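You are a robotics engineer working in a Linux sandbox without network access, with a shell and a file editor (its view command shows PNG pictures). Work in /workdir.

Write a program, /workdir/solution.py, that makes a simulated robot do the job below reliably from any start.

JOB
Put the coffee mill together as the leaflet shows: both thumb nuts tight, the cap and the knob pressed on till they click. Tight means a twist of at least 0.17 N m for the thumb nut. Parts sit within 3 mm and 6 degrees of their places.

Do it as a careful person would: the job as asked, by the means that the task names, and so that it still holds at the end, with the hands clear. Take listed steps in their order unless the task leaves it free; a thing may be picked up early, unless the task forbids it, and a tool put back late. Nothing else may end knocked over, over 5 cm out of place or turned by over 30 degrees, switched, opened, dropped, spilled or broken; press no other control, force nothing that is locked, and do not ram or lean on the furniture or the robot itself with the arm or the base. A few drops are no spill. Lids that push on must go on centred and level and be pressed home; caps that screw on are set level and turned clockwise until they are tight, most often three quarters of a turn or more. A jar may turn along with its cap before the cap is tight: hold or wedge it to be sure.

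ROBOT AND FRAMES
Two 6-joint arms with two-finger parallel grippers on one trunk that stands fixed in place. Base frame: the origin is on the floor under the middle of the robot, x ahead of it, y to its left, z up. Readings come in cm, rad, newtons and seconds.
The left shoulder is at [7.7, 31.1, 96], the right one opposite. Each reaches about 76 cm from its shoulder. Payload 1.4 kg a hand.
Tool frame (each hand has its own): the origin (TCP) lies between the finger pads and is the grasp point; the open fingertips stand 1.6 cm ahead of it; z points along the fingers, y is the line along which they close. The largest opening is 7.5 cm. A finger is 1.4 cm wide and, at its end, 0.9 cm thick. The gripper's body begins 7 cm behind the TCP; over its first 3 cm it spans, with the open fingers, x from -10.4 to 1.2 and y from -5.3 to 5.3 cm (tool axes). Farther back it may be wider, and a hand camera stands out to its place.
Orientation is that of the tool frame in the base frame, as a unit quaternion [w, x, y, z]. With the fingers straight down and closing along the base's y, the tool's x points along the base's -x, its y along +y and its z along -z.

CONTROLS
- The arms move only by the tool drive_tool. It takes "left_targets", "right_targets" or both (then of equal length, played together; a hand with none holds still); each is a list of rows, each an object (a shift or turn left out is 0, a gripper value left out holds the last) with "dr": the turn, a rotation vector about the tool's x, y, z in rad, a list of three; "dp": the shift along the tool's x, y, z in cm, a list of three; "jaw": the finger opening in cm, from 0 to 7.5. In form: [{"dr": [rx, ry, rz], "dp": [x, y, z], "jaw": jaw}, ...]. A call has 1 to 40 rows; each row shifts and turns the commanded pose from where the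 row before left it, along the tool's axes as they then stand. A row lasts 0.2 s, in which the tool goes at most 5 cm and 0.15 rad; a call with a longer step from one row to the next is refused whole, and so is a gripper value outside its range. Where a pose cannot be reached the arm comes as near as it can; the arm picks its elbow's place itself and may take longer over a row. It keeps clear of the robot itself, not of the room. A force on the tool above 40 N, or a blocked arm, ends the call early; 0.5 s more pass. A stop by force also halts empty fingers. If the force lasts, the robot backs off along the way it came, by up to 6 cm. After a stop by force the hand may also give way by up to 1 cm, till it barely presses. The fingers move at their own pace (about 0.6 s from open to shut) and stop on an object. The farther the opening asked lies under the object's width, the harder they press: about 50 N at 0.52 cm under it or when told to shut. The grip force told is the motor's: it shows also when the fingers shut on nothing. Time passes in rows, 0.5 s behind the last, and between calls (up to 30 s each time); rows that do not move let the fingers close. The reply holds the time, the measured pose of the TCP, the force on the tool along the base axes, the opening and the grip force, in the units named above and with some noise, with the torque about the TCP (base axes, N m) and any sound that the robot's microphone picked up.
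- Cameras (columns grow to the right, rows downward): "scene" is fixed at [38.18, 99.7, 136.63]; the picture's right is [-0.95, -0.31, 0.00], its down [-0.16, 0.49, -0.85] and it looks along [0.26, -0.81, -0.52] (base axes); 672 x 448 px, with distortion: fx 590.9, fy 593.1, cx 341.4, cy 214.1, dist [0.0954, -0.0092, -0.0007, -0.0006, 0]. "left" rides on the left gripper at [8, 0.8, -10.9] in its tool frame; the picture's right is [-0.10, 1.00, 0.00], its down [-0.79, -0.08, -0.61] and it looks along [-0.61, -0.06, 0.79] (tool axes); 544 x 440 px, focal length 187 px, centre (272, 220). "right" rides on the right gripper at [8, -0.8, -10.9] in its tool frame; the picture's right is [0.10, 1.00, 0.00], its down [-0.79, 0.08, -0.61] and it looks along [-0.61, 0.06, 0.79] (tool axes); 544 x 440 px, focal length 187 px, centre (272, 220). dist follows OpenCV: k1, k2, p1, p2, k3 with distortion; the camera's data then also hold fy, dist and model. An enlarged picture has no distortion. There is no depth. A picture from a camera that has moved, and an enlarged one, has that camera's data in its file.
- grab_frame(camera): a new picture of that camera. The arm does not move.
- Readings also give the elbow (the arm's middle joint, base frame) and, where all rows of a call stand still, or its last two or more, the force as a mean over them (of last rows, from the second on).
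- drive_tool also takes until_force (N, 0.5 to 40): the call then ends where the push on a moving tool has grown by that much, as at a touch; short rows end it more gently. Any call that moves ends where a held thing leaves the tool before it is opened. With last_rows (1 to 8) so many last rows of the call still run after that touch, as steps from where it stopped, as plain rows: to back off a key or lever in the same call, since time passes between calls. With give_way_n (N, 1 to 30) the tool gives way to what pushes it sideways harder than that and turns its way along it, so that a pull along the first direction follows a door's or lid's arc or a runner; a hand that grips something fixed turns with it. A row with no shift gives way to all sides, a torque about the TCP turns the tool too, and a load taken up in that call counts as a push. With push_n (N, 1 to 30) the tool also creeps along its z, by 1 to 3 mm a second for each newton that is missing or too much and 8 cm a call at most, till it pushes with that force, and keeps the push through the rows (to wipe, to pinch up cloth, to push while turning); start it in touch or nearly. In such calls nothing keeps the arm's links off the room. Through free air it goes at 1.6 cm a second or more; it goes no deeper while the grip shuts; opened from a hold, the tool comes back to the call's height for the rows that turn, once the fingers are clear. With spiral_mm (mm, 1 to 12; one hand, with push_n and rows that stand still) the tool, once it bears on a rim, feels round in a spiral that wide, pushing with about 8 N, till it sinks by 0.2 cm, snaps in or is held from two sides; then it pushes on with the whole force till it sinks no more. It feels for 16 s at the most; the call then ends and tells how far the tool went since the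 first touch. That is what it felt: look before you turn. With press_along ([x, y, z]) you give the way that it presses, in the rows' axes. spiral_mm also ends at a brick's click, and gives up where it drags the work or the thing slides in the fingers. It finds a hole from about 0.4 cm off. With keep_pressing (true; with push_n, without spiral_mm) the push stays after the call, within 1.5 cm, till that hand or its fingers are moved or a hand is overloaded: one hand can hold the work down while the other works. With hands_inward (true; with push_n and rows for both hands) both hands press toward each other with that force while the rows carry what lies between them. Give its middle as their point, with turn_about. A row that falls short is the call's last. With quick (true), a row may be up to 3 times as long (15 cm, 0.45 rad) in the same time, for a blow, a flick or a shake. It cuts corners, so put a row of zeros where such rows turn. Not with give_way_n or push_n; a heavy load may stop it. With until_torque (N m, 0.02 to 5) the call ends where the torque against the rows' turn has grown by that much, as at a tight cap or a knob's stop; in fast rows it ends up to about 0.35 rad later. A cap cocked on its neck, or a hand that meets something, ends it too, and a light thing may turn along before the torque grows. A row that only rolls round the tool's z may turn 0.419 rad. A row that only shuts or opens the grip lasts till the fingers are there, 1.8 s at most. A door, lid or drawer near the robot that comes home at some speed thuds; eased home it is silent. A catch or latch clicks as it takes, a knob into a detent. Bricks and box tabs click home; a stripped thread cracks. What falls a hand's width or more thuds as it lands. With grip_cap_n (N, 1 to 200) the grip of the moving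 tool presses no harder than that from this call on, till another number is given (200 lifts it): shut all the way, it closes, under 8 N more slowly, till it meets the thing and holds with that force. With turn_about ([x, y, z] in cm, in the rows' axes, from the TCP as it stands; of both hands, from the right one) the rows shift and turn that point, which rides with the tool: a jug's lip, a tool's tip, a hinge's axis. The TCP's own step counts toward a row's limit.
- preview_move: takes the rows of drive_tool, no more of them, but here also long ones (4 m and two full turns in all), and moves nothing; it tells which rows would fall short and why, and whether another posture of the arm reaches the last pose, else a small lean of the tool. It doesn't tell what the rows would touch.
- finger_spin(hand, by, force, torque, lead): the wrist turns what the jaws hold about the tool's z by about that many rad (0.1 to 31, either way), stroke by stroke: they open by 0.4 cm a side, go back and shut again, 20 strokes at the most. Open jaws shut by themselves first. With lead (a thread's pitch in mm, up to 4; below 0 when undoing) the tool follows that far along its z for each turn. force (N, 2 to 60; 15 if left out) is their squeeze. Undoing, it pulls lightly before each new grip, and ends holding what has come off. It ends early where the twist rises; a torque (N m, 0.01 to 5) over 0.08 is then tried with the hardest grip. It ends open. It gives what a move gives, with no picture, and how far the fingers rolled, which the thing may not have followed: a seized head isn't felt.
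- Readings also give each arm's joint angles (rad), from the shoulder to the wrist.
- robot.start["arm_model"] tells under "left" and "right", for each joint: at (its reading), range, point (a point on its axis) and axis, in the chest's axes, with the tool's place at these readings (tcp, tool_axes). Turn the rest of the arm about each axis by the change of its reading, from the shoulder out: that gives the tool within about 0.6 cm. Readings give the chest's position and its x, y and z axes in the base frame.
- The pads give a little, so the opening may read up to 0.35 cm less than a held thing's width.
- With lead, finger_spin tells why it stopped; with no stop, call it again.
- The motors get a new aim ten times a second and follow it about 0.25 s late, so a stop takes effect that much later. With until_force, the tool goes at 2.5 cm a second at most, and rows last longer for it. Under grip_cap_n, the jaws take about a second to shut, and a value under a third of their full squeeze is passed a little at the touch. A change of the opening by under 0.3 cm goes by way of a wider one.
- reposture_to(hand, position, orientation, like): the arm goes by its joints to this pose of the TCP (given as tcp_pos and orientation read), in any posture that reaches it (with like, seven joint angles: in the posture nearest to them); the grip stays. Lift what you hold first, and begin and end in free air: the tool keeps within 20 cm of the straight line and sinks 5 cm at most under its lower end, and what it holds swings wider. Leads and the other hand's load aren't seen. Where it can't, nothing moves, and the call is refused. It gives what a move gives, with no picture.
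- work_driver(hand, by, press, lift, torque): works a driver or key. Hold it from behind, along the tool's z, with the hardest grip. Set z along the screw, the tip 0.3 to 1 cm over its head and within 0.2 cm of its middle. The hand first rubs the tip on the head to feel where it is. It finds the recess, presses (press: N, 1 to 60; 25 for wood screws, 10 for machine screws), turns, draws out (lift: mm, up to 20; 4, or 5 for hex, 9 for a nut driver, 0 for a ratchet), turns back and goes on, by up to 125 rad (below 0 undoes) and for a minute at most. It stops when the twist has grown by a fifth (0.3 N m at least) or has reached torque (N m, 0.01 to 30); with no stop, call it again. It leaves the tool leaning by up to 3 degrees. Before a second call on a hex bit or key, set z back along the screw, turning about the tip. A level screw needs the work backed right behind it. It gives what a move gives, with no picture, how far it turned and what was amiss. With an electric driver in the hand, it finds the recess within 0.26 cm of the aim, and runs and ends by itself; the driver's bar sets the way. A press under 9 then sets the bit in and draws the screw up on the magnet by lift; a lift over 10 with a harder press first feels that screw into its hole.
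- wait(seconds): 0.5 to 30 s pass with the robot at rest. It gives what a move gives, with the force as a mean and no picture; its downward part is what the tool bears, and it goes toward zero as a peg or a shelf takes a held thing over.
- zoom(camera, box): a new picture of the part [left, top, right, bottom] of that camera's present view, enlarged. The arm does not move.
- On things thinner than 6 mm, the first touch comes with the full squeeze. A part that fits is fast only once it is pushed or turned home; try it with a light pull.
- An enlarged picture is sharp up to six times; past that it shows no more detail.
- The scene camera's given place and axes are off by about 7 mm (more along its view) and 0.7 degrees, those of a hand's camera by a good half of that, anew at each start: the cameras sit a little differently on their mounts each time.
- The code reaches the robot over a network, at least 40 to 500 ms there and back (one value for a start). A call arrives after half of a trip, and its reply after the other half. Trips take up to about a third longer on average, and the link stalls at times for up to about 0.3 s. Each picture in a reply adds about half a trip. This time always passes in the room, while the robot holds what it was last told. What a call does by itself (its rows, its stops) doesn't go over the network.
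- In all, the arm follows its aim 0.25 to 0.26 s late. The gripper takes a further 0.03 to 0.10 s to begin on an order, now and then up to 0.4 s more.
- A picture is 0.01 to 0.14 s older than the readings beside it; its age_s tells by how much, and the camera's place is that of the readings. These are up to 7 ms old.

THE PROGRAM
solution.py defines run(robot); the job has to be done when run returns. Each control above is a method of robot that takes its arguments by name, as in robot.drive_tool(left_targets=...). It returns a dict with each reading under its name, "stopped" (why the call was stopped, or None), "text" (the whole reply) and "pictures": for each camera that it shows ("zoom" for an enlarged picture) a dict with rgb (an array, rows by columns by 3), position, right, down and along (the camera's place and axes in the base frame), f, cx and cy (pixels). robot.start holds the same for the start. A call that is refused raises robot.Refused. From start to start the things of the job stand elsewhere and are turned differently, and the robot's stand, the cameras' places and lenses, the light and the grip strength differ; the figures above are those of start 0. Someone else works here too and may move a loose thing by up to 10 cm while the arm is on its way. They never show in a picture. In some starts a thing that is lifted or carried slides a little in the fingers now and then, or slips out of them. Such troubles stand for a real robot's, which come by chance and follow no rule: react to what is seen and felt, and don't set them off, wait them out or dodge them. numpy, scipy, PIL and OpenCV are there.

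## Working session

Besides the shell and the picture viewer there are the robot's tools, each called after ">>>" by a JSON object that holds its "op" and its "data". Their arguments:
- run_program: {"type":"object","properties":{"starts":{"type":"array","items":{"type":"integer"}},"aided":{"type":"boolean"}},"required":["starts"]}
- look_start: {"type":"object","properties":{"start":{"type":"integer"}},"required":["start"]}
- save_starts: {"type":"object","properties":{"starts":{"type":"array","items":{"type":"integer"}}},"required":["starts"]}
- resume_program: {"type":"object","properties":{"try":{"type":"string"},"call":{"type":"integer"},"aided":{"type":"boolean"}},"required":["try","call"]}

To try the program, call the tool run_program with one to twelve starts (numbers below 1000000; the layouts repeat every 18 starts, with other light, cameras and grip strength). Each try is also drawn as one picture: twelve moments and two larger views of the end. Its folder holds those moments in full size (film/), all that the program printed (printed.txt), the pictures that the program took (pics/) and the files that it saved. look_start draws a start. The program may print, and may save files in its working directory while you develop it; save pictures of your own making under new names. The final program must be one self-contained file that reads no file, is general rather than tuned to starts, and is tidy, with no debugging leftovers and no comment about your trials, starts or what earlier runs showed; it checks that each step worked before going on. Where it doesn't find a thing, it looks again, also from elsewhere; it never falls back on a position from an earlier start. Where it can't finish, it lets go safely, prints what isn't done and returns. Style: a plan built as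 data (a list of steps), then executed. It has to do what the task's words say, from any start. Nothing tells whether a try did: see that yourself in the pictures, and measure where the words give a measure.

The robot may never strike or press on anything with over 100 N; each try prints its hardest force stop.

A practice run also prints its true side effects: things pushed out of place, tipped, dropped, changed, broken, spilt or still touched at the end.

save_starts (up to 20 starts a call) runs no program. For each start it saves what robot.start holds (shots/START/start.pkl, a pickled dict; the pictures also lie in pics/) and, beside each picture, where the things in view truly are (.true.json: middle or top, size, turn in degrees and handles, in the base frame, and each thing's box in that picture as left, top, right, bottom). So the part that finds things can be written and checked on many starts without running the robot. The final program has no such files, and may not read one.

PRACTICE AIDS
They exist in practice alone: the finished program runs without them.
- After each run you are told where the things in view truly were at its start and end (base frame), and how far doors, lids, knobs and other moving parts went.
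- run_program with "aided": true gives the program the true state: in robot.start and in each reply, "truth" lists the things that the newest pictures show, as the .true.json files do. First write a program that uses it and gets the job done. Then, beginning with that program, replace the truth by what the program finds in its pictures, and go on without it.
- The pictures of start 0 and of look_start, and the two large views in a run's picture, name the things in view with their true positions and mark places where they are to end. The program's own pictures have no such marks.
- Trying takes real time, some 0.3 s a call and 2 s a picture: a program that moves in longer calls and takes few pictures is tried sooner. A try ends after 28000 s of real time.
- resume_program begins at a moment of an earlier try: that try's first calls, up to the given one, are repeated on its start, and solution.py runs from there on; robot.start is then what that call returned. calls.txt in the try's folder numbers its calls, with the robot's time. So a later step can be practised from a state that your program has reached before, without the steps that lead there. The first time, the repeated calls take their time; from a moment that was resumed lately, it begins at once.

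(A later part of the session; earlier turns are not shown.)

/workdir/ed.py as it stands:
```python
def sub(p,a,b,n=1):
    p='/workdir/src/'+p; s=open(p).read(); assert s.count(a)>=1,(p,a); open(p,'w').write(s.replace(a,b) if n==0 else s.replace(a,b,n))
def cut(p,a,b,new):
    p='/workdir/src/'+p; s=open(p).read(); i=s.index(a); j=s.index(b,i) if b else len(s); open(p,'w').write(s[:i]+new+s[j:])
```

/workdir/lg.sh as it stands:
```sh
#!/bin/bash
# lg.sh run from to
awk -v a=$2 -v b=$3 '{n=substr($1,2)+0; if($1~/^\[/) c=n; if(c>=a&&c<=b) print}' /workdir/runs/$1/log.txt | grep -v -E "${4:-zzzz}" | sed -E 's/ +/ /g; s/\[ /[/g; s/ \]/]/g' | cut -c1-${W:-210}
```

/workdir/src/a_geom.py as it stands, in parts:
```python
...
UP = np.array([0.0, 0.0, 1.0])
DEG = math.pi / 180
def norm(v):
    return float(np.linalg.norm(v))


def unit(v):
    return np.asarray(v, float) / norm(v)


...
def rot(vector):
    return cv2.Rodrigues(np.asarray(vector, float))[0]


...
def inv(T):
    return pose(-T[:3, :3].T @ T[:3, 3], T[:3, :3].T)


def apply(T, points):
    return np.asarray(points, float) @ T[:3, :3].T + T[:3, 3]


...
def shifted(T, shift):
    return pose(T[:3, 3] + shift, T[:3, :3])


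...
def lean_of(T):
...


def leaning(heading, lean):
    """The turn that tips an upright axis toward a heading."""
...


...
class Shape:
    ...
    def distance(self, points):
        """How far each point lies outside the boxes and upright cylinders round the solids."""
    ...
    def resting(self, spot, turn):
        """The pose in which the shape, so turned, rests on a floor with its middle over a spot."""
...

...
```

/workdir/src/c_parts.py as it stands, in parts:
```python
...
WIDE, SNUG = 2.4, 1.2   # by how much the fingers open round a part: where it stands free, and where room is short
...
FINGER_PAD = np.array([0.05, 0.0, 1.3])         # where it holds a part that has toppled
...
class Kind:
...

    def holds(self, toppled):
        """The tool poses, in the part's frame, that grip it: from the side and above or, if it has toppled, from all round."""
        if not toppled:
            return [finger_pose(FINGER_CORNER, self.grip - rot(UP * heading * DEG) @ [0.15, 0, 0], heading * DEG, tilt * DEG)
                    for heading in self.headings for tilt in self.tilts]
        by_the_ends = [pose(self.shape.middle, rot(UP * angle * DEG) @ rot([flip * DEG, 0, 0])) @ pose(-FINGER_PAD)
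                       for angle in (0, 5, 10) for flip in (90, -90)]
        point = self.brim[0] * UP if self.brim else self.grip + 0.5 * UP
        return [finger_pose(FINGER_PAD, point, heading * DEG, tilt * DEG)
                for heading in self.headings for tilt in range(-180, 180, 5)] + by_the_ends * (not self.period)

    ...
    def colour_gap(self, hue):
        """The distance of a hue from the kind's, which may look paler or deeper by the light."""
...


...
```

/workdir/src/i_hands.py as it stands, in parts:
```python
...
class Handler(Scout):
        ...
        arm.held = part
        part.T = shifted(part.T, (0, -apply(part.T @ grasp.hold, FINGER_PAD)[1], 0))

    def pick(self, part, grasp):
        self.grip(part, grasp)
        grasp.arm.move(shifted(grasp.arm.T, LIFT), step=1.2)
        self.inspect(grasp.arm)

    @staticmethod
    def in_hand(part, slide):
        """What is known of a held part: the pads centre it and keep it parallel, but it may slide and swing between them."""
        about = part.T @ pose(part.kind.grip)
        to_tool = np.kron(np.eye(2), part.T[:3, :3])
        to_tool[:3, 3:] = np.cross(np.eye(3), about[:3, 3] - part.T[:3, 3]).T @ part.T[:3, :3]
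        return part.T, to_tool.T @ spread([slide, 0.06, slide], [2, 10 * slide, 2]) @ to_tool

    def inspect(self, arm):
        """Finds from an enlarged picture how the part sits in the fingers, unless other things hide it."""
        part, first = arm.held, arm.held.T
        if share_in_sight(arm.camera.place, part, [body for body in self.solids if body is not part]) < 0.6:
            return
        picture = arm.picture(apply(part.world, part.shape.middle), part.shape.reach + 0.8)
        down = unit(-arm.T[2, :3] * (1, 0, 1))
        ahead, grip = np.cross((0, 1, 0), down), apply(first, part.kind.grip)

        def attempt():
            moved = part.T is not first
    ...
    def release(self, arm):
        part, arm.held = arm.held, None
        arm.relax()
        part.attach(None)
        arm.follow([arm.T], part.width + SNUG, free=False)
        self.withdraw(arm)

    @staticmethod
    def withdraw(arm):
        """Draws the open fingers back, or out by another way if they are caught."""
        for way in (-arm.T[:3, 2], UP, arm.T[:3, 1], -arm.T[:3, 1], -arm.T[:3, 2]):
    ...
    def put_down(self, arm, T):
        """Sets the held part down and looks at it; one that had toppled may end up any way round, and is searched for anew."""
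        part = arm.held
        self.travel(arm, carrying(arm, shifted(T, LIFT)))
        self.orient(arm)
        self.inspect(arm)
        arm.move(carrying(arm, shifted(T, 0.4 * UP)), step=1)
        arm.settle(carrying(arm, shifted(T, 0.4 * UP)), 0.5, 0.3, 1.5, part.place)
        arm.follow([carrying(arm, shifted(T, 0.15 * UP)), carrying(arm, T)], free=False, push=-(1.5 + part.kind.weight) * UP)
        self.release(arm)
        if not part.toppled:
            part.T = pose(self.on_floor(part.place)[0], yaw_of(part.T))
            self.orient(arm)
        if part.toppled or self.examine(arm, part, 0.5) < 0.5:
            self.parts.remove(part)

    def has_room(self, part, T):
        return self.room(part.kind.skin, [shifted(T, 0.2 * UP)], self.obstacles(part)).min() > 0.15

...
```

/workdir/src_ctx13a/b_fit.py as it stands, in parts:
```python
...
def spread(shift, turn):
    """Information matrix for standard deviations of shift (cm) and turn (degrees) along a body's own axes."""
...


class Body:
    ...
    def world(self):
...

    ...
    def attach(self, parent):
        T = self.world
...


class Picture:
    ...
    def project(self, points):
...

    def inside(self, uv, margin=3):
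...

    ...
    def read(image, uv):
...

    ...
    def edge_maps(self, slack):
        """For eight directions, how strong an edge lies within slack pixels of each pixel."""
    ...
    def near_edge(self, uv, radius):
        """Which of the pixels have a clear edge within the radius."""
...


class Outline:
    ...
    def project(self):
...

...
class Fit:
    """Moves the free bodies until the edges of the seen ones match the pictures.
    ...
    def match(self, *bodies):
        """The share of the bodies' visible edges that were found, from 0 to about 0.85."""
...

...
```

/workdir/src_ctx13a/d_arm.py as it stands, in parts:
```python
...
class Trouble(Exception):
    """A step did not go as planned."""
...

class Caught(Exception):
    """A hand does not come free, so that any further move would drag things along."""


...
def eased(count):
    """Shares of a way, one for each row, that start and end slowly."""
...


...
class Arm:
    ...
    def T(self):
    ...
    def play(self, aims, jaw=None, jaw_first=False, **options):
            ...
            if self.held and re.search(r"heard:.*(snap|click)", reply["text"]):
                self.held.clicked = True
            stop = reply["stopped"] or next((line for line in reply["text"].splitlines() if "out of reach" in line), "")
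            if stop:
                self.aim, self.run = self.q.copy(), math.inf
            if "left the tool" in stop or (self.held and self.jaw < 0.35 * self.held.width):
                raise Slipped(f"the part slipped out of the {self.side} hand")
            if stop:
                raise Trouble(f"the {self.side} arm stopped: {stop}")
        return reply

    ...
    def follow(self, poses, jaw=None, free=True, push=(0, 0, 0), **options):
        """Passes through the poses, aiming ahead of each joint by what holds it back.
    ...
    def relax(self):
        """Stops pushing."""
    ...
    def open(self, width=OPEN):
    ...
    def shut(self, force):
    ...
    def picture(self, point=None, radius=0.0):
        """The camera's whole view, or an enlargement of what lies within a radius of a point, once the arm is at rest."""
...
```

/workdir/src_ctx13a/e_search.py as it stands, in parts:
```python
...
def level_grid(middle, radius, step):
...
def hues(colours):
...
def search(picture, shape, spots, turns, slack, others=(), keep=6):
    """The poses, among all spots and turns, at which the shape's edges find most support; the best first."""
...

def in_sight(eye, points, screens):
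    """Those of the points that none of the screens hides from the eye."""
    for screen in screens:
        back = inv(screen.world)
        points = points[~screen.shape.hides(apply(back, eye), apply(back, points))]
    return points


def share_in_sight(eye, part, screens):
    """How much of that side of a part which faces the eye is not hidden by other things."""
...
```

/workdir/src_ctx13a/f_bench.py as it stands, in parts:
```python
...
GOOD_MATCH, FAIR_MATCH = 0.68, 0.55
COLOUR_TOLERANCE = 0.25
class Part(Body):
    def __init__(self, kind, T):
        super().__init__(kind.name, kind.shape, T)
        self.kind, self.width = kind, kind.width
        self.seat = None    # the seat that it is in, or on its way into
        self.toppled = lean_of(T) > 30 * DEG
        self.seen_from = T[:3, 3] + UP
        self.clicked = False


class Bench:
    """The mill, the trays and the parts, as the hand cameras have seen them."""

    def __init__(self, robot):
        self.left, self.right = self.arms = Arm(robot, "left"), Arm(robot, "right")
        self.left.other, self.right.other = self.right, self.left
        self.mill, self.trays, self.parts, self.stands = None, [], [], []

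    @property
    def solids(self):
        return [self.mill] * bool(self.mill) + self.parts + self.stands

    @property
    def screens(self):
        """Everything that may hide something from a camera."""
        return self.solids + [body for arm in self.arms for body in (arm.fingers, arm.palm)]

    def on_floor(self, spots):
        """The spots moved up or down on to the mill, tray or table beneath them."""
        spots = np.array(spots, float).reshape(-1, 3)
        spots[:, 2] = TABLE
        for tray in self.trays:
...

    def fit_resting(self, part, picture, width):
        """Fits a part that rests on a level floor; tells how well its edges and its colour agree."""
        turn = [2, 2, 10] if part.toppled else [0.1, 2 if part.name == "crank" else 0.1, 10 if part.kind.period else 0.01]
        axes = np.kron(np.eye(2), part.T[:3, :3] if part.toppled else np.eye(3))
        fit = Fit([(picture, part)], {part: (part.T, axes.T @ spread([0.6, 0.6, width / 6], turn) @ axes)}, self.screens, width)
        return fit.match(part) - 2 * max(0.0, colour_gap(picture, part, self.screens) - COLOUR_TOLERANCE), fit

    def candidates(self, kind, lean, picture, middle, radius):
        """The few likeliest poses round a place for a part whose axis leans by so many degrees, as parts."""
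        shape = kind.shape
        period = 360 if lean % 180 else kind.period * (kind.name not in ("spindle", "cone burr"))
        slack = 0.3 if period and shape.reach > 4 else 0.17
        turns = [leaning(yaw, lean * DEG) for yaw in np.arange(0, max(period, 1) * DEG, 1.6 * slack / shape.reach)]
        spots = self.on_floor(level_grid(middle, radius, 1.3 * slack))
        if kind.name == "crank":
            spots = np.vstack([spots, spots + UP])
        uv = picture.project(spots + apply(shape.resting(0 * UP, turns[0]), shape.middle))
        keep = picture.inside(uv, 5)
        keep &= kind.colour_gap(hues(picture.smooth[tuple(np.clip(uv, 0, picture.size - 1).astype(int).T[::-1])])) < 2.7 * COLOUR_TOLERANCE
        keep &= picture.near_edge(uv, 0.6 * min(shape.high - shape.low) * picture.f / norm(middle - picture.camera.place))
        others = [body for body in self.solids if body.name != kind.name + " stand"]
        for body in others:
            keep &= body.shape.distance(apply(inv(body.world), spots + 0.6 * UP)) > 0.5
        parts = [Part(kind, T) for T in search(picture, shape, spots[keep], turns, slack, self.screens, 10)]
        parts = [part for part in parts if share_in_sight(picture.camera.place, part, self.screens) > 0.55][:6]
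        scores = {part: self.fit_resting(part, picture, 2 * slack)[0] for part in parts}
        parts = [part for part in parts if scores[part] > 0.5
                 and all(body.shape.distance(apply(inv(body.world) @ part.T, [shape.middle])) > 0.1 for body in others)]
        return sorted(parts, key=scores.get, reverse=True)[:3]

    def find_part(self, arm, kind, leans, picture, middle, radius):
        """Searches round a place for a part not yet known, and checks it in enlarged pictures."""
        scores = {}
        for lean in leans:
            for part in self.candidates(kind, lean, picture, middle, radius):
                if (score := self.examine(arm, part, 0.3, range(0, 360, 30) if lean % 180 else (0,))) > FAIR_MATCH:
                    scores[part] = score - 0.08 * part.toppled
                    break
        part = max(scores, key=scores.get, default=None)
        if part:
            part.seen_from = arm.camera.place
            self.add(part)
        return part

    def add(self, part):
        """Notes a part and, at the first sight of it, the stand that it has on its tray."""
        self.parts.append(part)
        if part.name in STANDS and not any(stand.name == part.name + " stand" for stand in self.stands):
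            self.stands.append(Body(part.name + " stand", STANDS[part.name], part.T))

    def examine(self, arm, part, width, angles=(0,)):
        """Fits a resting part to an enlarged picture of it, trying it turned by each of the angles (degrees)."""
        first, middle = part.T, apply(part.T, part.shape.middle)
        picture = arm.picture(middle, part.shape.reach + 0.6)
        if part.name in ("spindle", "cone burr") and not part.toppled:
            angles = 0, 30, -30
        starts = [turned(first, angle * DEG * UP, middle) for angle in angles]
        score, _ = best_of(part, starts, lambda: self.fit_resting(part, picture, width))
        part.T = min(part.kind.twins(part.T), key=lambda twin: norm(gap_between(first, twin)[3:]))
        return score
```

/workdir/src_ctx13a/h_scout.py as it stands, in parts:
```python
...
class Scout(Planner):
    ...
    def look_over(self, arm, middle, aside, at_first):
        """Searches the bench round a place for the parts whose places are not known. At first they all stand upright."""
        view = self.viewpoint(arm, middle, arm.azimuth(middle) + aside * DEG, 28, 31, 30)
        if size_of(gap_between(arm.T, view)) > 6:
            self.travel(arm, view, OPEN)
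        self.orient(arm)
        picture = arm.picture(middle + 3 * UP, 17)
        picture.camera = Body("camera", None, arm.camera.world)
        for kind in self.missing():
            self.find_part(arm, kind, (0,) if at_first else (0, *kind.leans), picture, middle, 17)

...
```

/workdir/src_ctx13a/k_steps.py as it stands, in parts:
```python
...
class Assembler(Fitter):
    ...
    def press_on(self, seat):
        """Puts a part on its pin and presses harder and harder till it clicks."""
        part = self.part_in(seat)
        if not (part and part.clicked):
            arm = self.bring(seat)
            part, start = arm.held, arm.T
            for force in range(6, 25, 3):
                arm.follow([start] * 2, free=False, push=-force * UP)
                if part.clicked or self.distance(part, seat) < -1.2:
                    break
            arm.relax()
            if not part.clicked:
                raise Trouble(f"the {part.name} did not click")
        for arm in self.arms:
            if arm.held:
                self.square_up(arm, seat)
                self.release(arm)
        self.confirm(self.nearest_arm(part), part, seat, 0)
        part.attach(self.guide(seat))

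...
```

```bash
cd /workdir; grep EXP runs/034_start109/log.txt | cut -c1-230; W=200 ./lg.sh 032_start109 1085 1250 "learn|creep|resync|route|settle|sight" | head -120
```

```text
[24 18s] EXP two 8 err 7.8cm 13.7deg lag [-0.15  3.7   2.    7.97 -0.46 -0.17] F [-0.9  0.3  8.9] at [56.18 18.04 84.74]
[26 19s] EXP two 9 err 8.9cm 15.4deg lag [-0.19  3.91  2.57  8.96 -0.55 -0.15] F [-0.3 -0.3  9.9] at [56.28 17.95 84.69]
[28 20s] EXP two 10 err 7.8cm 14.4deg lag [-0.16  2.71  2.07  9.66 -0.55 -0.13] F [-0.2  0.1  8.6] at [56.18 18.05 84.7 ]
[30 22s] EXP two 11 err 10.4cm 18.0deg lag [-0.09  4.51  3.39 10.08 -0.34 -0.  ] F [-1.6  0.  12.9] at [56.19 18.02 84.56]
[32 22s] EXP two 12 err 9.4cm 17.0deg lag [ 0.14  3.35  3.09 10.56  0.15  0.32] F [-0.5 -0.2 10.1] at [56.09 17.92 84.67]
[34 24s] EXP two 13 STOP : stopped in row 2 (left hand): the arm was blocke err 0.0cm 0.0deg lag [ 0.01  0.01  0.03 -0.02 -0.01  0.02] F [-0.3 -0.4  0.3] at [56.74 17.85 85.32]
[50 32s] EXP one 8 err 8.3cm 14.3deg lag [-0.1   3.72  2.65  7.89 -0.47 -0.08] F [ 0.7 -0.4  9. ] at [56.13 18.12 84.77]
[52 33s] EXP one 10 err 9.5cm 16.2deg lag [-0.09  4.37  2.93  8.94 -0.48 -0.12] F [-0.2  0.2 11.2] at [56.05 18.11 84.62]
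[54 34s] EXP one 12 STOP : stopped in row 1 (left hand): the arm was blocke err 0.0cm 0.0deg lag [ 0.01  0.01  0.03 -0.02 -0.01  0.02] F [-0.5 -0.6 -0.2] at [56.71 17.84 85.32]
[70 42s] EXP jump 6 err 6.1cm 10.8deg lag [-0.04  2.89  1.52  6.36 -0.29  0.3 ] F [-0.4 -0.3  6.1] at [56.32 18.05 84.82]
[72 43s] EXP jump 16 STOP : stopped in row 2 (left hand): the arm was blocke err 0.0cm 0.0deg lag [ 0.01  0.01  0.03 -0.02 -0.01  0.02] F [ 0.  -0.5  0.7] at [56.48 17.84 84.98]
[86 50s] EXP jump 6 err 6.4cm 10.9deg lag [-0.12  2.86  1.97  6.12 -0.32 -0.14] F [0.1 0.2 6.7] at [56.34 17.99 84.81]
[88 52s] EXP jump 20 STOP : stopped in row 3 (left hand): the arm was blocke err 0.0cm 0.0deg lag [ 0.01  0.01  0.03 -0.02 -0.01  0.02] F [0.7 0.3 1. ] at [56.27 17.87 84.99]
[102 59s] EXP jump2 6 err 6.7cm 11.3deg lag [-0.04  3.05  2.13  6.12  0.17 -0.24] F [-0.1 -0.1  7. ] at [56.25 17.97 84.85]
[104 61s] EXP jump2 18 STOP : stopped in row 4 (left hand): the arm was blocke err 0.0cm 0.0deg lag [ 0.01  0.01  0.03 -0.02 -0.01  0.02] F [-0.3 -0.2  1.1] at [56.45 17.79 84.97]
[118 68s] EXP pre err 6.4cm 11.1deg lag [0.2  2.83 1.82 6.49 0.12 0.18] F [-1.1 -0.5  8. ] at [56.3  17.88 84.79]
[120 70s] EXP push_n 12 err 7.0cm 13.3deg lag [0.33 1.68 1.87 9.78 0.1  0.18] F [-0.7  0.   8. ] at [57.16 17.76 84.74] clock: 69.6
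[122 71s] EXP after err 7.0cm 13.3deg lag [0.33 1.68 1.87 9.78 0.1  0.18] F [-1.5  0.3  8.5] at [57.16 17.76 84.74]
[124 73s] EXP up err 7.0cm 11.5deg lag [-0.04 -6.11  0.28 -5.67 -0.03 -0.  ] F [-0.1  0.2  0.7] at [54.87 18.39 85.28]
[134 78s] EXP pre err 8.8cm 15.8deg lag [-0.12  4.08  2.11  9.59  0.08  0.18] F [-1.4  0.1 11.2] at [56.24 18.08 84.66]
[136 81s] EXP push_n STOP the left arm stopped: stopped in row 6 (left hand): the arm was blocked (hand on something outside); the commanded pose is now the measured one err 0.0cm 0.0deg lag [ 0.01  0.01  0.03 -0.02 -0.01  0.02] F
[138 82s] EXP after err 0.4cm 0.9deg lag [ 0.02  0.    0.06 -0.91  0.05  0.02] F [0.  0.2 0.2] at [57.41 17.67 85.08]
[140 84s] EXP up err 1.7cm 2.5deg lag [-0.12 -1.66  0.11 -0.9  -0.08 -0.06] F [ 0.2 -0.2 -0.3] at [57.24 17.6  90.5 ]
[1085 1700s] CHECK crank True -0.01 0.71 [-0.01 -0.01 17.7 2.36 0.28 -0.79]
[1085 1700s] STATE spindle cap 1085
[1085 1700s] === STEP press_on spindle cap
[1085 1700s] pick spindle cap left score 0.71 tilt 50 heads [-45. -10.89]
[1087 1712s] play right 21 at [29.86 -41.84 99.91] lag [-0.4 0.9 -0.83 0.4 -0.39 -0.29] sag [-0.01 -0.06 -0.17 0.07 0. -0.02] F [-0.7 1.4 -1.7] jaw 7.47
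[1088 1718s] play left 22 at [49.63 -14.41 80.75] lag [-0.01 1.4 -1.2 0.55 -0.44 -0.42] sag [0.04 -0.13 -0.01 -0.04 0.01 0.04] F [-2.1 0.7 0.2] jaw 7.5
[1092 1719s] examine spindle cap 0.75 [52.85 -18.18 74.4] -45.0 hue [0.33 -1.04]
[1093 1721s] play left 3 at [51.34 -16.42 77.74] lag [0.09 1.12 -0.75 0.38 -0.21 -0.28] sag [0.06 -0.1 -0.04 -0.03 0.01 0.04] F [-3.4 2.2 0.5] jaw 4.14
[1094 1722s] play left 4 at [52.03 -17.52 76.33] lag [0.04 0.78 -0.19 0.24 0.23 -0.29] sag [0.06 -0.09 -0.05 -0.04 0.02 0.04] F [-1.8 1.9 0.9] jaw 4.14
[1095 1723s] play left 1 at [52.11 -17.34 76.29] lag [0.13 0.73 -0.21 0.55 0.54 -0.23] sag [0.04 -0.1 -0.02 -0.06 0.01 0.04] F [-0.6 0.6 0.] jaw 4.14
[1096 1725s] play left 0 at [52.1 -17.37 76.3] lag [0.12 0.56 0.31 0.03 0.53 -0.23] sag [0.04 -0.1 -0.02 -0.06 0.01 0.04] F [0.6 0.8 0.4] jaw 1.69
[1097 1726s] play left 3 at [52.14 -17.32 78.79] lag [-0.13 -0.95 -0.58 0.48 0.14 -0.22] sag [0.04 -0.1 -0.02 -0.06 0.01 0.04] F [0.5 0.6 -1.4] jaw 1.69
[1098 1726s] inspect 0.84 inhand [-0.01 -0.01 -0.12 2.5 -0.25 -0.42]
[1099 1733s] play left 22 at [54.06 14.29 97.56] lag [-0.21 1.07 -1.17 -0.52 -0.17 -0.4] sag [0.05 -0.1 -0.02 -0.05 0.01 0.04] F [-1.1 0.2 -0.1] jaw 1.69
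[1100 1738s] play right 18 at [50.05 -6.91 97.63] lag [0.55 0.52 -0.08 0.24 -0.3 -0.29] sag [-0.02 -0.06 -0.19 0.07 0. -0.01] F [-2.3 0.2 -1.5] jaw 7.47
[1104 1738s] inspect 0.84 inhand [0.01 -0.01 -0.13 0.62 0.05 -0.74]
[1109 1743s] play left 3 at [54.04 14.08 96.39] lag [-0.02 0.92 0.34 -0.48 -0.02 -0.24] sag [0.05 -0.09 -0.05 -0.06 0.03 0.03] F [-0.6 -0.3 0.9] jaw 1.69
[1113 1745s] play left 1 at [54.32 14.16 96.46] lag [0.09 0.64 0.28 -0.35 -0.4 -0.25] sag [0.04 -0.09 -0.07 -0.06 0. 0.04] F [0. 0.4 0.1] jaw 1.69
[1114 1746s] play left 1 at [54.26 14.04 96.47] lag [0.01 0.68 0.26 -0.37 -0.6 -0.23] sag [0.04 -0.09 -0.07 -0.06 0. 0.04] F [-0.2 -0.1 -1.] jaw 1.69
[1115 1747s] play left 1 at [54.29 14.13 96.43] lag [0.06 0.63 0.26 -0.34 -0.21 -0.49] sag [0.04 -0.09 -0.07 -0.06 0. 0.04] F [0.5 -0.4 0.2] jaw 1.69
[1116 1748s] play left 1 at [54.27 14.03 95.45] lag [0.02 0.77 0.28 -0.34 -0.1 -0.23] sag [0.04 -0.09 -0.07 -0.06 0. 0.04] F [-0.6 -0.6 0.1] jaw 1.69
[1117 1748s] play left 1 at [54.28 14.01 95.39] lag [-0.01 0.64 0.42 -0.26 -0.2 -0.23] sag [0.04 -0.09 -0.07 -0.06 0. 0.04] F [-1. 0.7 -0.2] jaw 1.69
[1118 1749s] play left 2 at [54.03 14.07 94.89] lag [-0.17 -0.28 1.44 1.45 -0.44 0.16] sag [0.04 -0.09 -0.07 -0.06 0. 0.04] F [0.9 -0.9 1.9] jaw 1.69
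[1118 1749s] feed -0.25 [0.9 -0.9 1.9]
[1119 1749s] inspect 0.82 inhand [-0.02 -0. -0.13 0.75 -0.99 -0.98]
[1119 1749s] course True [-0.25 -0.05 -0.17 0.66 0.98 0.01]
[1120 1751s] play left 2 at [53.95 14.16 94.76] lag [0.15 1.78 2.13 6.09 -0.91 0.17] sag [0.04 -0.09 -0.07 -0.06 0. 0.04] F [1.4 -0.7 5.7] jaw 1.69
[1121 1752s] play left 2 at [53.85 14.16 94.69] lag [0.1 2.08 1.81 8.59 -1.18 -0.28] sag [0.04 -0.09 -0.07 -0.06 0. 0.04] F [1.7 -0.2 6.6] jaw 1.69
[1122 1753s] play left 2 at [53.79 14.42 94.57] lag [0.04 3.14 2.66 10.07 -1.46 -0.13] sag [0.04 -0.09 -0.07 -0.06 0. 0.04] F [3.1 -0.8 7.3] jaw 1.69
[1123 1755s] TEXT ['stops so far: 1', 'stopped in row 2 (left hand): the arm was blocked; the commanded pose is now the measured one'] stopped in row 2 (left hand): the arm was blocked; the commanded 
[1123 1755s] PRINT press_on spindle cap: the left arm stopped: stopped in row 2 (left hand): the arm was blocked; the commanded pose is now the measured one
[1123 1755s] STATE spindle cap 1123
[1123 1755s] === STEP press_on spindle cap
[1131 1759s] TEXT ['stops so far: 1'] None
[1131 1759s] play left 1 at [54.01 14.13 94.88] lag [0.01 0.67 0.21 -0.13 0.07 0.08] sag [0.04 -0.09 -0.07 -0.06 0. 0.04] F [1.1 -0.8 1.] jaw 1.69
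[1132 1760s] TEXT ['stops so far: 1'] None
[1132 1760s] play left 2 at [54.02 14.16 94.83] lag [-0.26 1.6 0.99 1.37 -0.71 0.31] sag [0.04 -0.09 -0.07 -0.06 0. 0.04] F [-0.2 -0.2 3.9] jaw 1.69
[1132 1760s] feed -0.30 [-0.2 -0.2 3.9]
[1133 1760s] inspect 0.81 inhand [-0.03 -0. -0.13 1.1 -0.71 -1.12]
[1133 1760s] course True [-0.31 -0.04 -0.2 0.89 0.96 -0.]
[1134 1763s] TEXT ['stops so far: 1'] None
[1134 1763s] play left 2 at [53.91 14.13 94.69] lag [0.06 2.8 2.34 5.79 -0.86 0.24] sag [0.04 -0.09 -0.07 -0.06 0. 0.04] F [0.3 0.3 7.2] jaw 1.69
[1135 1764s] TEXT ['stops so far: 1'] None
[1135 1764s] play left 2 at [53.83 14.25 94.64] lag [-0.1 2.08 3.02 7.59 -1.12 0.29] sag [0.04 -0.09 -0.07 -0.06 0. 0.04] F [2.5 -0.5 7.5] jaw 1.69
[1136 1765s] TEXT ['stops so far: 2', 'stopped in row 2 (left hand): the arm was blocked; the commanded pose is now the measured one'] stopped in row 2 (left hand): the arm was blocked; the commanded 
[1136 1765s] PRINT press_on spindle cap: the left arm stopped: stopped in row 2 (left hand): the arm was blocked; the commanded pose is now the measured one
[1136 1765s] STATE spindle cap 1136
[1136 1765s] === STEP press_on spindle cap
[1140 1767s] TEXT ['stops so far: 2'] None
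[1140 1767s] play left 1 at [54.13 14.09 94.97] lag [-0.07 0.67 0.23 -0.2 -0.05 -0.03] sag [0.04 -0.09 -0.07 -0.06 0. 0.04] F [-0.7 -0.2 0.5] jaw 1.69
[1141 1768s] TEXT ['stops so far: 2'] None
[1141 1768s] play left 2 at [54.18 14.16 94.96] lag [-0.17 0.01 1.68 0.88 -0.29 -0.07] sag [0.04 -0.09 -0.07 -0.06 0. 0.04] F [2.4 -0.5 1.5] jaw 1.69
[1141 1768s] feed -0.24 [2.4 -0.5 1.5]
[1142 1768s] inspect 0.82 inhand [-0.03 -0. -0.12 0.76 -0.01 -0.76]
[1142 1768s] course True [-0.14 -0.07 -0.16 0.16 0.74 -0.]
[1143 1770s] TEXT ['stops so far: 2'] None
[1143 1770s] play left 2 at [54.02 14.04 94.81] lag [-0.04 2.11 1.99 6.31 -0.83 -0.07] sag [0.04 -0.09 -0.07 -0.06 0. 0.04] F [1.2 -0.3 6.2] jaw 1.69
[1144 1771s] TEXT ['stops so far: 2'] None
[1144 1771s] play left 2 at [53.94 14.12 94.68] lag [-0.23 3.79 2.15 8.11 -1.06 -0.01] sag [0.04 -0.09 -0.07 -0.06 0. 0.04] F [1. 0.4 7.] jaw 1.69
[1145 1773s] TEXT ['stops so far: 3', 'stopped in row 2 (left hand): the arm was blocked; the commanded pose is now the measured one'] stopped in row 2 (left hand): the arm was blocked; the commanded 
[1145 1773s] PRINT press_on spindle cap: the left arm stopped: stopped in row 2 (left hand): the arm was blocked; the commanded pose is now the measured one
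[1145 1773s] STATE spindle cap 1145
[1145 1773s] === STEP press_on spindle cap
[1151 1776s] TEXT ['stops so far: 3'] None
[1151 1776s] play left 1 at [53.93 14.14 94.95] lag [-0.11 0.73 0.25 -0.19 -0.13 -0.04] sag [0.04 -0.09 -0.07 -0.06 0. 0.04] F [-1.1 -0.4 0.4] jaw 1.69
[1152 1777s] TEXT ['stops so far: 3'] None
[1152 1777s] play left 2 at [54.07 14.25 94.89] lag [-0.12 1.7 0.67 1.68 0.31 -0.2] sag [0.04 -0.09 -0.07 -0.06 0. 0.04] F [-1.4 0. 3.6] jaw 1.69
[1152 1777s] feed -0.26 [-1.4 0. 3.6]
[1153 1777s] inspect 0.82 inhand [-0.04 -0. -0.12 1.36 -0.72 -1.13]
[1153 1777s] course True [-0.26 0.03 -0.19 0.98 1.2 -0.]
[1154 1779s] TEXT ['stops so far: 3'] None
[1154 1779s] play left 2 at [54.04 14.42 94.76] lag [0.21 2.96 2.11 6.06 -0.04 0.1] sag [0.04 -0.09 -0.07 -0.06 0. 0.04] F [-0.2 -0.7 6.7] jaw 1.69
[1155 1780s] TEXT ['stops so far: 3'] None
[1155 1780s] play left 2 at [53.92 14.41 94.65] lag [0.19 3.72 2.47 7.55 -0.55 0.57] sag [0.04 -0.09 -0.07 -0.06 0. 0.04] F [0.1 0.6 9.] jaw 1.69
[1156 1782s] TEXT ['heard: snap', 'stops so far: 4', 'stopped in row 2 (left hand): the arm was blocked; the commanded pose is now the measured one'] stopped in row 2 (left hand): the arm was blocked;
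[1156 1782s] PRINT press_on spindle cap: the left arm stopped: stopped in row 2 (left hand): the arm was blocked; the commanded pose is now the measured one
[1156 1782s] STATE spindle cap 1156
[1156 1782s] === STEP press_on spindle cap
[1160 1784s] TEXT ['stops so far: 4'] None
[1160 1784s] play left 1 at [54.14 14.11 94.77] lag [-0.19 0.65 -0.2 -0.6 -0.2 -0.16] sag [0.04 -0.09 -0.07 -0.06 0. 0.04] F [-2.7 0.1 0.2] jaw 1.69
[1164 1786s] TEXT ['stops so far: 4'] None
[1164 1786s] play left 1 at [54.2 14.26 94.79] lag [0.01 0. -0.17 0.16 -0.02 0.03] sag [0.04 -0.09 -0.07 -0.06 0. 0.04] F [-0.9 0.2 -0.2] jaw 1.69
[1165 1787s] TEXT ['stops so far: 4'] None
[1165 1787s] play left 1 at [53.92 14.36 94.57] lag [0. 0.03 -0.17 -0.72 -0.02 -0.09] sag [0.04 -0.09 -0.07 -0.06 0. 0.04] F [-0.3 -0.3 -0.1] jaw 2.99
[1166 1788s] TEXT ['stops so far: 4'] None
[1166 1788s] play left 3 at [52.65 14.81 95.26] lag [0.24 -1.05 0.62 -0.21 0.41 0.47] sag [0.04 -0.09 -0.07 -0.06 0. 0.04] F [1. 0.1 0.4] jaw 2.99
[1167 1789s] TEXT ['stops so far: 4'] None
[1168 1790s] TEXT ['stops so far: 4'] None
[1168 1790s] play left 2 at [50.84 15.45 98.17] lag [0.41 -0.54 0.56 0.39 0.42 0.33] sag [0.04 -0.09 -0.07 -0.06 0. 0.04] F [2.6 -0.1 0.2] jaw 2.99
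[1169 1791s] TEXT ['stops so far: 4'] None
[1169 1791s] play left 0 at [50.69 15.52 98.01] lag [0.4 -0.43 0.19 0.39 0.42 0.33] sag [0.05 -0.06 -0.07 -0.06 0.01 0.04] F [2.1 0. -0.1] jaw 7.45
[1173 1791s] CHECK spindle cap True 0.01 0.77 [0.05 -0.19 19.07 -0.1 -0.76 71.9]
[1173 1791s] STATE crank knob 1173
[1173 1791s] === STEP press_on crank knob
[1173 1791s] pick crank knob right score 2.43 tilt 50 heads [-0. 33.53]
[1174 1797s] TEXT ['stops so far: 4'] None
[1175 1800s] TEXT ['stops so far: 4'] None
[1175 1800s] play right 12 at [48.62 -24.97 81.48] lag [-0.39 0.59 0.76 -0.67 0.26 0.24] sag [-0.01 -0.08 -0.16 0.05 0.01 -0.01] F [0.8 -0.2 1.] jaw 7.47
[1177 1800s] examine crank knob 0.84 [53.25 -25.14 74.55] 0.0 hue [0.98 -0.18]
[1178 1802s] TEXT ['stops so far: 4'] None
[1178 1802s] play right 3 at [51.1 -25.16 78.84] lag [-0.22 0.65 -0.58 -0.1 0.15 -0.14] sag [-0.01 -0.09 -0.15 0.03 0. -0.02] F [-1.6 0.4 0.7] jaw 5.16
[1179 1804s] TEXT ['stops so far: 4'] None
[1179 1804s] play right 4 at [52.26 -25.01 77.53] lag [-0.34 0.69 -0.53 -0.17 -0.43 -0.14] sag [-0.01 -0.1 -0.15 0.06 0. -0.01] F [-0.3 0.7 0.3] jaw 5.16
[1180 1804s] TEXT ['stops so far: 4'] None
[1180 1804s] play right 1 at [52.3 -25.06 77.51] lag [-0.39 0.54 -0.23 0.52 -0.26 -0.13] sag [-0.01 -0.11 -0.14 0.08 -0. -0.01] F [-1.2 0.6 1.] jaw 5.16
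[1181 1805s] TEXT ['stops so far: 4'] None
[1181 1805s] play right 1 at [52.14 -25.12 77.39] lag [-0.3 0.56 -0.23 0.55 0.1 -0.14] sag [-0.01 -0.11 -0.14 0.08 -0. -0.01] F [-0.3 0.4 0.1] jaw 5.16
[1182 1807s] TEXT ['stops so far: 4'] None
[1182 1807s] play right 0 at [52.02 -25.24 77.28] lag [-0.24 0.54 -0.21 0.16 0.02 -0.02] sag [-0.01 -0.11 -0.14 0.08 -0. -0.01] F [0.2 0.3 -0.1] jaw 2.61
[1183 1808s] TEXT ['stops so far: 4'] None
[1183 1808s] play right 3 at [52.09 -25.13 79.9] lag [0.09 -0.62 -0.4 0.17 -0.12 -0.04] sag [-0.01 -0.11 -0.14 0.08 -0. -0.01] F [0.7 -0.1 -1.3] jaw 2.61
[1184 1808s] inspect 0.86 inhand [0.37 0. -0.02 -1.59 -0.03 0.3]
[1185 1814s] TEXT ['stops so far: 4'] None
[1185 1814s] play left 15 at [29.99 41.91 99.89] lag [-0.27 0.63 -0.49 0.08 -0.34 -0.24] sag [0.05 -0.06 -0.07 -0.06 0.01 0.04] F [-0.5 -1.1 -1.5] jaw 7.45
[1186 1819s] TEXT ['stops so far: 4'] None
[1186 1819s] play right 19 at [54.82 5.87 99.64] lag [0.42 0.71 0.19 -0.11 -0.19 -0.29] sag [-0.02 -0.1 -0.12 0.06 -0. -0.01] F [-2.3 -1.8 -1.] jaw 2.61
[1187 1823s] TEXT ['stops so far: 4'] None
[1187 1823s] play left 9 at [41.46 31.35 98.27] lag [-0.05 0.99 -0.98 -0.15 -0.9 -0.75] sag [0.04 -0.08 -0.06 -0.09 0.01 0.04] F [-1.4 -0.7 -0.4] jaw 7.45
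[1191 1823s] inspect 0.83 inhand [0.35 0. -0.01 -2.29 -1.68 0.57]
[1195 1823s] crank 0.73 -0.2 cpu 0.2
```

```bash
cd /workdir; cat > /tmp/e1.py <<'EOF'
exec(open('/workdir/ed.py').read())
sub('e_search.py','''def in_sight(eye, points, screens):''','''def stances(lean, period, step):
    """Turns, about a step apart, that lean an axis by up to an angle toward all sides and roll it through a period."""
    return [leaning(heading, tip) @ rot(UP * roll) for tip in np.arange(step / 2, lean, step)
            for heading in np.arange(0, 2 * math.pi, step / math.sin(tip)) for roll in np.arange(0, period or step, step)]


def in_sight(eye, points, screens):''')
sub('f_bench.py','''        self.clicked = False

''','''        self.clicked = False

    @property
    def askew(self):
        """Whether it leans otherwise than it can on a level floor."""
        return min(abs(lean_of(self.world) / DEG - lean) for lean in (0, *self.kind.leans)) > 5

''')
cut('f_bench.py','''    def fit_resting(self, part''','''    def candidates(''','''    def fit_resting(self, part, picture, width):
        """Fits a part that rests on something; tells how well its edges and its colour agree."""
        lean = (7, 7) if part.askew else (2, 2) if part.toppled else (0.1, 2 if part.name == "crank" else 0.1)
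        doubt = spread([0.6, 0.6, 0.25 if part.askew else width / 6], [*lean, 10 if part.toppled or part.kind.period else 0.01])
        axes = np.kron(np.eye(2), part.T[:3, :3] if part.toppled else np.eye(3))
        fit = Fit([(picture, part)], {part: (part.T, axes.T @ doubt @ axes)}, self.screens, width)
        return fit.match(part) - 2 * max(0.0, colour_gap(picture, part, self.screens) - COLOUR_TOLERANCE), fit

    def likeliest(self, kind, picture, spots, turns, slack):
        """Parts of a kind at the few likeliest of all spots and turns, with their scores; the best first."""
        others = [body for body in self.solids if body.name != kind.name + " stand"]
        for body in others:
            spots = spots[body.shape.distance(apply(inv(body.world), spots + 0.6 * UP)) > 0.5]
        parts = [Part(kind, T) for T in search(picture, kind.shape, spots, turns, slack, self.screens, 10)]
        parts = [part for part in parts if share_in_sight(picture.camera.place, part, self.screens) > 0.55][:6]
        scores = {part: self.fit_resting(part, picture, 2 * slack)[0] for part in parts}
        parts = [part for part in parts if scores[part] > 0.5
                 and all(body.shape.distance(apply(inv(body.world) @ part.T, [kind.shape.middle])) > 0.1 for body in others)]
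        return {part: scores[part] for part in sorted(parts, key=scores.get, reverse=True)[:3]}

''')
cut('f_bench.py','''    def candidates(''','''    def add(''','''    def candidates(self, kind, lean, picture, middle, radius):
        """The few likeliest poses round a place for a part whose axis leans by so many degrees, as parts."""
        shape = kind.shape
        period = 360 if lean % 180 else kind.plain_period
        slack = 0.3 if period and shape.reach > 4 else 0.17
        turns = [leaning(yaw, lean * DEG) for yaw in np.arange(0, max(period, 1) * DEG, 1.6 * slack / shape.reach)]
        spots = self.on_floor(level_grid(middle, radius, 1.3 * slack))
        if kind.name == "crank":
            spots = np.vstack([spots, spots + UP])
        uv = picture.project(spots + apply(shape.resting(0 * UP, turns[0]), shape.middle))
        keep = picture.inside(uv, 5)
        keep &= kind.colour_gap(hues(picture.smooth[tuple(np.clip(uv, 0, picture.size - 1).astype(int).T[::-1])])) < 2.7 * COLOUR_TOLERANCE
        keep &= picture.near_edge(uv, 0.6 * min(shape.high - shape.low) * picture.f / norm(middle - picture.camera.place))
        return self.likeliest(kind, picture, spots[keep], turns, slack)

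    def strays(self, kind, picture, middle, radius):
        """The spots round a place where edges of the kind's colour run in all directions, and belong to nothing that is known."""
        known, brush = np.zeros(picture.size[::-1], np.uint8), np.ones((9, 9))
        for body in self.screens:
            for face in picture.project(apply(body.world, body.shape.points))[body.shape.faces].astype(np.int32):
                cv2.fillConvexPoly(known, face, 1)
        coloured = (kind.colour_gap(hues(picture.smooth)) < 1.6 * COLOUR_TOLERANCE).astype(np.uint8)
        layers = (picture.edge_maps(1) > 150) & (cv2.dilate(coloured, brush) > cv2.dilate(known, brush))
        size = min(kind.shape.reach, 3.5) * picture.f / norm(middle - picture.camera.place)
        density = np.sort([cv2.blur(layer.astype(np.float32), (int(2 * size),) * 2) for layer in layers], axis=0)[:4].sum(0)
        spots = self.on_floor(level_grid(middle, radius, 0.5))
        spots = spots[np.min([np.linalg.norm((spots - arm.base)[:, :2], axis=1) for arm in self.arms], axis=0) < 62]
        uv = picture.project(spots + 0.6 * min(kind.shape.reach, 3.5) * UP)
        scores, found = picture.read(density, uv[None])[0] * picture.inside(uv, size / 2), []
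        while len(found) < 2 and scores.max() > 0.12:
            found.append(spots[np.argmax(scores)])
            scores[np.linalg.norm(uv - uv[np.argmax(scores)], axis=1) < 2 * size] = 0
        return found

    def any_way_round(self, arm, kind, spot):
        """The likeliest poses near a spot, with their scores, for a part that may have come to lean on something."""
        reach, slack = kind.shape.reach, 0.06 * kind.shape.reach + 0.06
        turns = stances((180 if kind.leans else 25) * DEG, kind.plain_period * DEG, 2.6 * slack / reach)
        spots = self.on_floor(level_grid(spot, 1 + 0.6 * reach, 1.3 * slack))
        return self.likeliest(kind, arm.picture(spot + UP, 1.5 * reach + 1), spots, turns, slack)

    def find_part(self, arm, kind, picture, middle, radius, upright):
        """Searches round a place for a part not yet known, and checks it in enlarged pictures."""
        scores = {}
        for lean in (0,) if upright else (0, *kind.leans):
            for part in self.candidates(kind, lean, picture, middle, radius):
                if (score := self.examine(arm, part, 0.3, range(0, 360, 30) if lean % 180 else (0,))) > FAIR_MATCH:
                    scores[part] = score - 0.08 * part.toppled
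                    break
        if not upright and max(scores.values(), default=0) < GOOD_MATCH - 0.04:
            for spot in [part.place for part in scores][:1] or self.strays(kind, picture, middle, radius):
                for part in list(self.any_way_round(arm, kind, spot))[:1]:
                    if (score := self.examine(arm, part, 0.3)) > GOOD_MATCH - 0.04:
                        scores[part] = score - 0.12
        part = max(scores, key=scores.get, default=None)
        if part:
            part.seen_from = arm.camera.place
            self.add(part)
        return part

''')
sub('f_bench.py','''        if part.name in ("spindle", "cone burr") and not part.toppled:''','''        if part.kind.period > part.kind.plain_period and not part.toppled:''')
sub('c_parts.py','''    def holds(self, toppled):''','''    @property
    def plain_period(self):
        """The period as far as it shows from afar."""
        return self.period * (self.name not in ("spindle", "cone burr"))

    def holds(self, toppled):''')
sub('h_scout.py','''self.find_part(arm, kind, (0,) if at_first else (0, *kind.leans), picture, middle, 17)''','''self.find_part(arm, kind, picture, middle, 17, at_first)''')
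# press
sub('d_arm.py','''class Caught(Exception):''','''class Blocked(Trouble):
    """An arm has stopped, since it fell too far behind its aim."""


class Caught(Exception):''')
sub('d_arm.py','''                raise Trouble(f"the {self.side} arm stopped: {stop}")''','''                raise (Blocked if "blocked" in stop else Trouble)(f"the {self.side} arm stopped: {stop}")''')
sub('k_steps.py','''            for force in range(6, 25, 3):
                arm.follow([start] * 2, free=False, push=-force * UP)
''','''            for force in (6, 9, 12, 15, 18, 21, 24, 24):
                with contextlib.suppress(Blocked):
                    arm.follow([start] * 2, free=False, push=-force * UP)
''')
# release
sub('i_hands.py','''        arm.relax()
        part.attach(None)
        arm.follow([arm.T], part.width + SNUG, free=False)
        self.withdraw(arm)
''','''        try:
            arm.relax()
        finally:
            part.attach(None)
        with contextlib.suppress(Slipped):
            arm.follow([arm.T], part.width + SNUG, free=False)
        self.withdraw(arm)
''')
EOF
python /tmp/e1.py; W=220 ./lg.sh 032_start117 538 556 "learn|creep|resync|route"
```

```text
[538 988s] play left 4 at [58.25 48.37 77.03] lag [0.28 1.08 -0.9 0.61 0.13 0.25] sag [0. -0.03 -0.07 0.01 -0.01 -0.02] F [-2.8 -1.1 0.2] jaw 4.74
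[539 989s] play left 1 at [58.44 48.18 76.96] lag [0.23 0.59 1.07 -0.72 0.03 0.13] sag [0.01 -0.01 -0.09 0.02 -0.01 -0.02] F [2.6 1.6 0.4] jaw 4.74
[540 990s] play left 1 at [58.07 48.09 76.45] lag [0.25 0.59 0.36 0.03 0.12 0.14] sag [0.01 -0.01 -0.09 0.02 -0.01 -0.02] F [2.7 1.4 2.4] jaw 4.74
[541 991s] play left 1 at [58.22 48.07 76.6] lag [0.14 0.56 -0.71 -0.11 0.13 0.13] sag [0.01 -0.01 -0.09 0.02 -0.01 -0.02] F [-0.9 -0.1 0.6] jaw 4.74
[542 992s] play left 1 at [58.41 48.21 76.83] lag [0.15 0.56 -0.55 -0.09 0.28 0.14] sag [0.01 -0.01 -0.09 0.02 -0.01 -0.02] F [-1.1 -1.1 -0.8] jaw 4.74
[542 992s] settle 0.6 4 [-0.11 -0.05 -0.08 -0.46 0.33 -0.22]
[543 994s] play left 0 at [58.51 48.24 76.9] lag [0.15 0.51 -0.33 -0.08 0.34 0.14] sag [0.01 -0.01 -0.09 0.02 -0.01 -0.02] F [-2.4 -1. 0.7] jaw 2.18
[544 996s] PRINT fit thumb nut: the part slipped out of the left hand
[545 998s] TEXT ['stopped in row 1 (left hand): the held thing left the tool; the commanded pose is now the measured one'] stopped in row 1 (left hand): the held thing left the tool; the commanded pose is now the measure
[545 998s] STATE thumb nut 545
[545 998s] === STEP fit thumb nut
[545 998s] PRINT fit thumb nut: no hand can take the thumb nut to its place
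[546 1004s] play left 0 at [58.64 48.47 79.83] lag [-0.03 0.03 0.08 -0.01 -0.02 0.02] sag [0.01 -0.01 -0.09 0.02 -0.01 -0.02] F [-1.2 0. 0.1] jaw 3.51
[547 1006s] play left 3 at [57.6 48.13 81.06] lag [-0.02 -0.46 -0.12 0.15 -0.02 -0.03] sag [0.01 -0.01 -0.09 0.02 -0.01 -0.02] F [3.2 0.7 -0.1] jaw 3.51
[549 1008s] play left 2 at [56.54 47.85 84.23] lag [-0.11 -0.86 0.59 0.52 -0.19 -0.11] sag [0.01 -0.01 -0.09 0.02 -0.01 -0.02] F [2.5 1.5 -0.3] jaw 3.51
[550 1010s] play left 0 at [56.24 47.69 84.06] lag [-0.17 -0.59 -0.2 0.47 -0.3 -0.12] sag [0.02 -0.01 -0.09 0.02 0. -0.02] F [1.2 0.4 -0.3] jaw 7.5
[550 1010s] STATE thumb nut 550
[550 1010s] === STEP fit thumb nut
[551 1014s] play left 13 at [38.03 29.51 99.2] lag [0.21 -0.68 0.51 0.46 0.46 0.39] sag [0.02 -0.01 -0.09 0.02 0. -0.02] F [1.4 0.3 -0.3] jaw 7.5
[554 1014s] examine thumb nut 0.67 [58.8 47.49 75.65] -75.9 hue [0.12 -0.6]
[554 1014s] find thumb nut [58.8 47.49 75.65] cpu 8.0
[554 1014s] PRINT fit thumb nut: no hand can stand the thumb nut up
[554 1014s] STATE thumb nut 554
[554 1014s] === STEP fit thumb nut
[555 1031s] play left 8 at [34.8 41.44 99.03] lag [-0.27 0.65 -0.76 0.65 -0.43 -0.39] sag [0.02 0. -0.1 0.01 0.01 -0.01] F [-0.7 -1.6 -0.7] jaw 7.5
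```

```bash
cd /workdir; cat > /tmp/e2.py <<'EOF'
exec(open('/workdir/ed.py').read())
sub('i_hands.py','''        try:
            arm.relax()
        finally:
            part.attach(None)
        with contextlib.suppress(Slipped):
            arm.follow([arm.T], part.width + SNUG, free=False)
''','''        with contextlib.suppress(Slipped):
            arm.relax()
        part.attach(None)
        arm.follow([arm.T], part.width + SNUG, free=False)
''')
sub('i_hands.py','''        self.release(arm)
        if not part.toppled:
''','''        if part.toppled and part.kind.brim:
            self.tip_over(arm)
        self.release(arm)
        if not part.toppled:
''')
sub('i_hands.py','''    def has_room(self''','''    @staticmethod
    def tip_over(arm):
        """Leans a flat part that stands on its edge toward its foot, letting it pivot between lightly shut pads."""
        part = arm.held
        skin = apply(part.world, part.kind.skin)
        edge, grip = skin[np.argmin(skin[:, 2])], apply(arm.T, FINGER_PAD)
        turn = (lean_of(part.world) - 55 * DEG) * unit(np.cross(part.world[:3, 2], UP))
        arm.shut(4)
        arm.follow([shifted(arm.T, rot(share * turn) @ (grip - edge) + edge - grip) for share in eased(12)], free=False, push=-3 * UP)

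    def has_room(self''')
EOF
python /tmp/e2.py; cat /tmp/tsu.py; export OMP_NUM_THREADS=1; python /tmp/tsu.py 2>&1 | tail -30
```

```text
exec(open('/workdir/ld.py').read())
def show(g): return f'{g.arm.side} score {g.score:.1f} tilt src {180-lean_of(g.source@g.hold)/DEG:.0f} (head {heading_of(g.source@g.hold)/DEG:.0f}, z {(g.source@g.hold)[:3,2].round(2)}) goal (head {heading_of(g.goal@g.hold)/DEG:.0f}, z {(g.goal@g.hold)[:3,2].round(2)}) lean {lean_of(g.source)/DEG:.0f}->{lean_of(g.goal)/DEG:.0f} at {g.goal[:3,3].round()}'
Handler.pick=lambda s,p,g:builtins.print('   PICK',show(g))
Handler.put_down=lambda *a:None
def test(run,n,kind,spot,turn):
    b=load(run,n); k=KINDS[kind]; b.parts=[p for p in b.parts if p.seat or p.kind is not k]
    p=Part(k,k.shape.resting(b.on_floor(spot)[0],turn)); b.parts.append(p); t=time.process_time()
    builtins.print(kind,spot,len(b.ways_to_lift(p,p.T)))
    try: b.stand_up(p)
    except Trouble as e: builtins.print('   ',e)
    builtins.print('   cpu %.0f'%(time.process_time()-t))
if __name__=='__main__':
    test('032_start117',554,'thumb nut',(58.8,47.5,0),leaning(-76*DEG,90*DEG))
    test('032_start122',869,'hopper cover',(57.9,-2.6,0),leaning(0,180*DEG))
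    test('032_start122',869,'hopper cover',(52,-12,0),leaning(0,180*DEG))
    test('032_start122',869,'hopper cover',(44,30,0),leaning(0,180*DEG))
    test('032_start114',234,'ring burr',(40,20.5,0),leaning(-120*DEG,120*DEG)@rot(UP*.5))
thumb nut (58.8, 47.5, 0) 3
   PICK left score -1.5 tilt src 30 (head 14, z [ 0.49  0.12 -0.87]) goal (head -59, z [-0.01 -0.31 -0.95]) lean 90->80 at [41. -9. 76.]
   cpu 4
hopper cover (57.9, -2.6, 0) 4
   PICK right score -7.0 tilt src 50 (head 75, z [ 0.2   0.74 -0.64]) goal (head 17, z [ 0.17  0.05 -0.98]) lean 180->140 at [ 56. -15.  77.]
   cpu 28
hopper cover (52, -12, 0) 18
   PICK right score -19.1 tilt src 10 (head 90, z [ 0.   -0.17 -0.98]) goal (head 17, z [ 0.83  0.25 -0.5 ]) lean 180->110 at [ 55. -15.  78.]
   cpu 33
hopper cover (44, 30, 0) 20
   PICK left score -13.3 tilt src 30 (head 75, z [-0.13 -0.48 -0.87]) goal (head -3, z [ 0.87 -0.04 -0.5 ]) lean 180->90 at [43. 28. 78.]
   cpu 24
ring burr (40, 20.5, 0) 26
   PICK left score -1.3 tilt src 50 (head 61, z [ 0.36  0.67 -0.64]) goal (head 58, z [-0.2  -0.28 -0.94]) lean 120->50 at [42. 29. 77.]
   cpu 4
```

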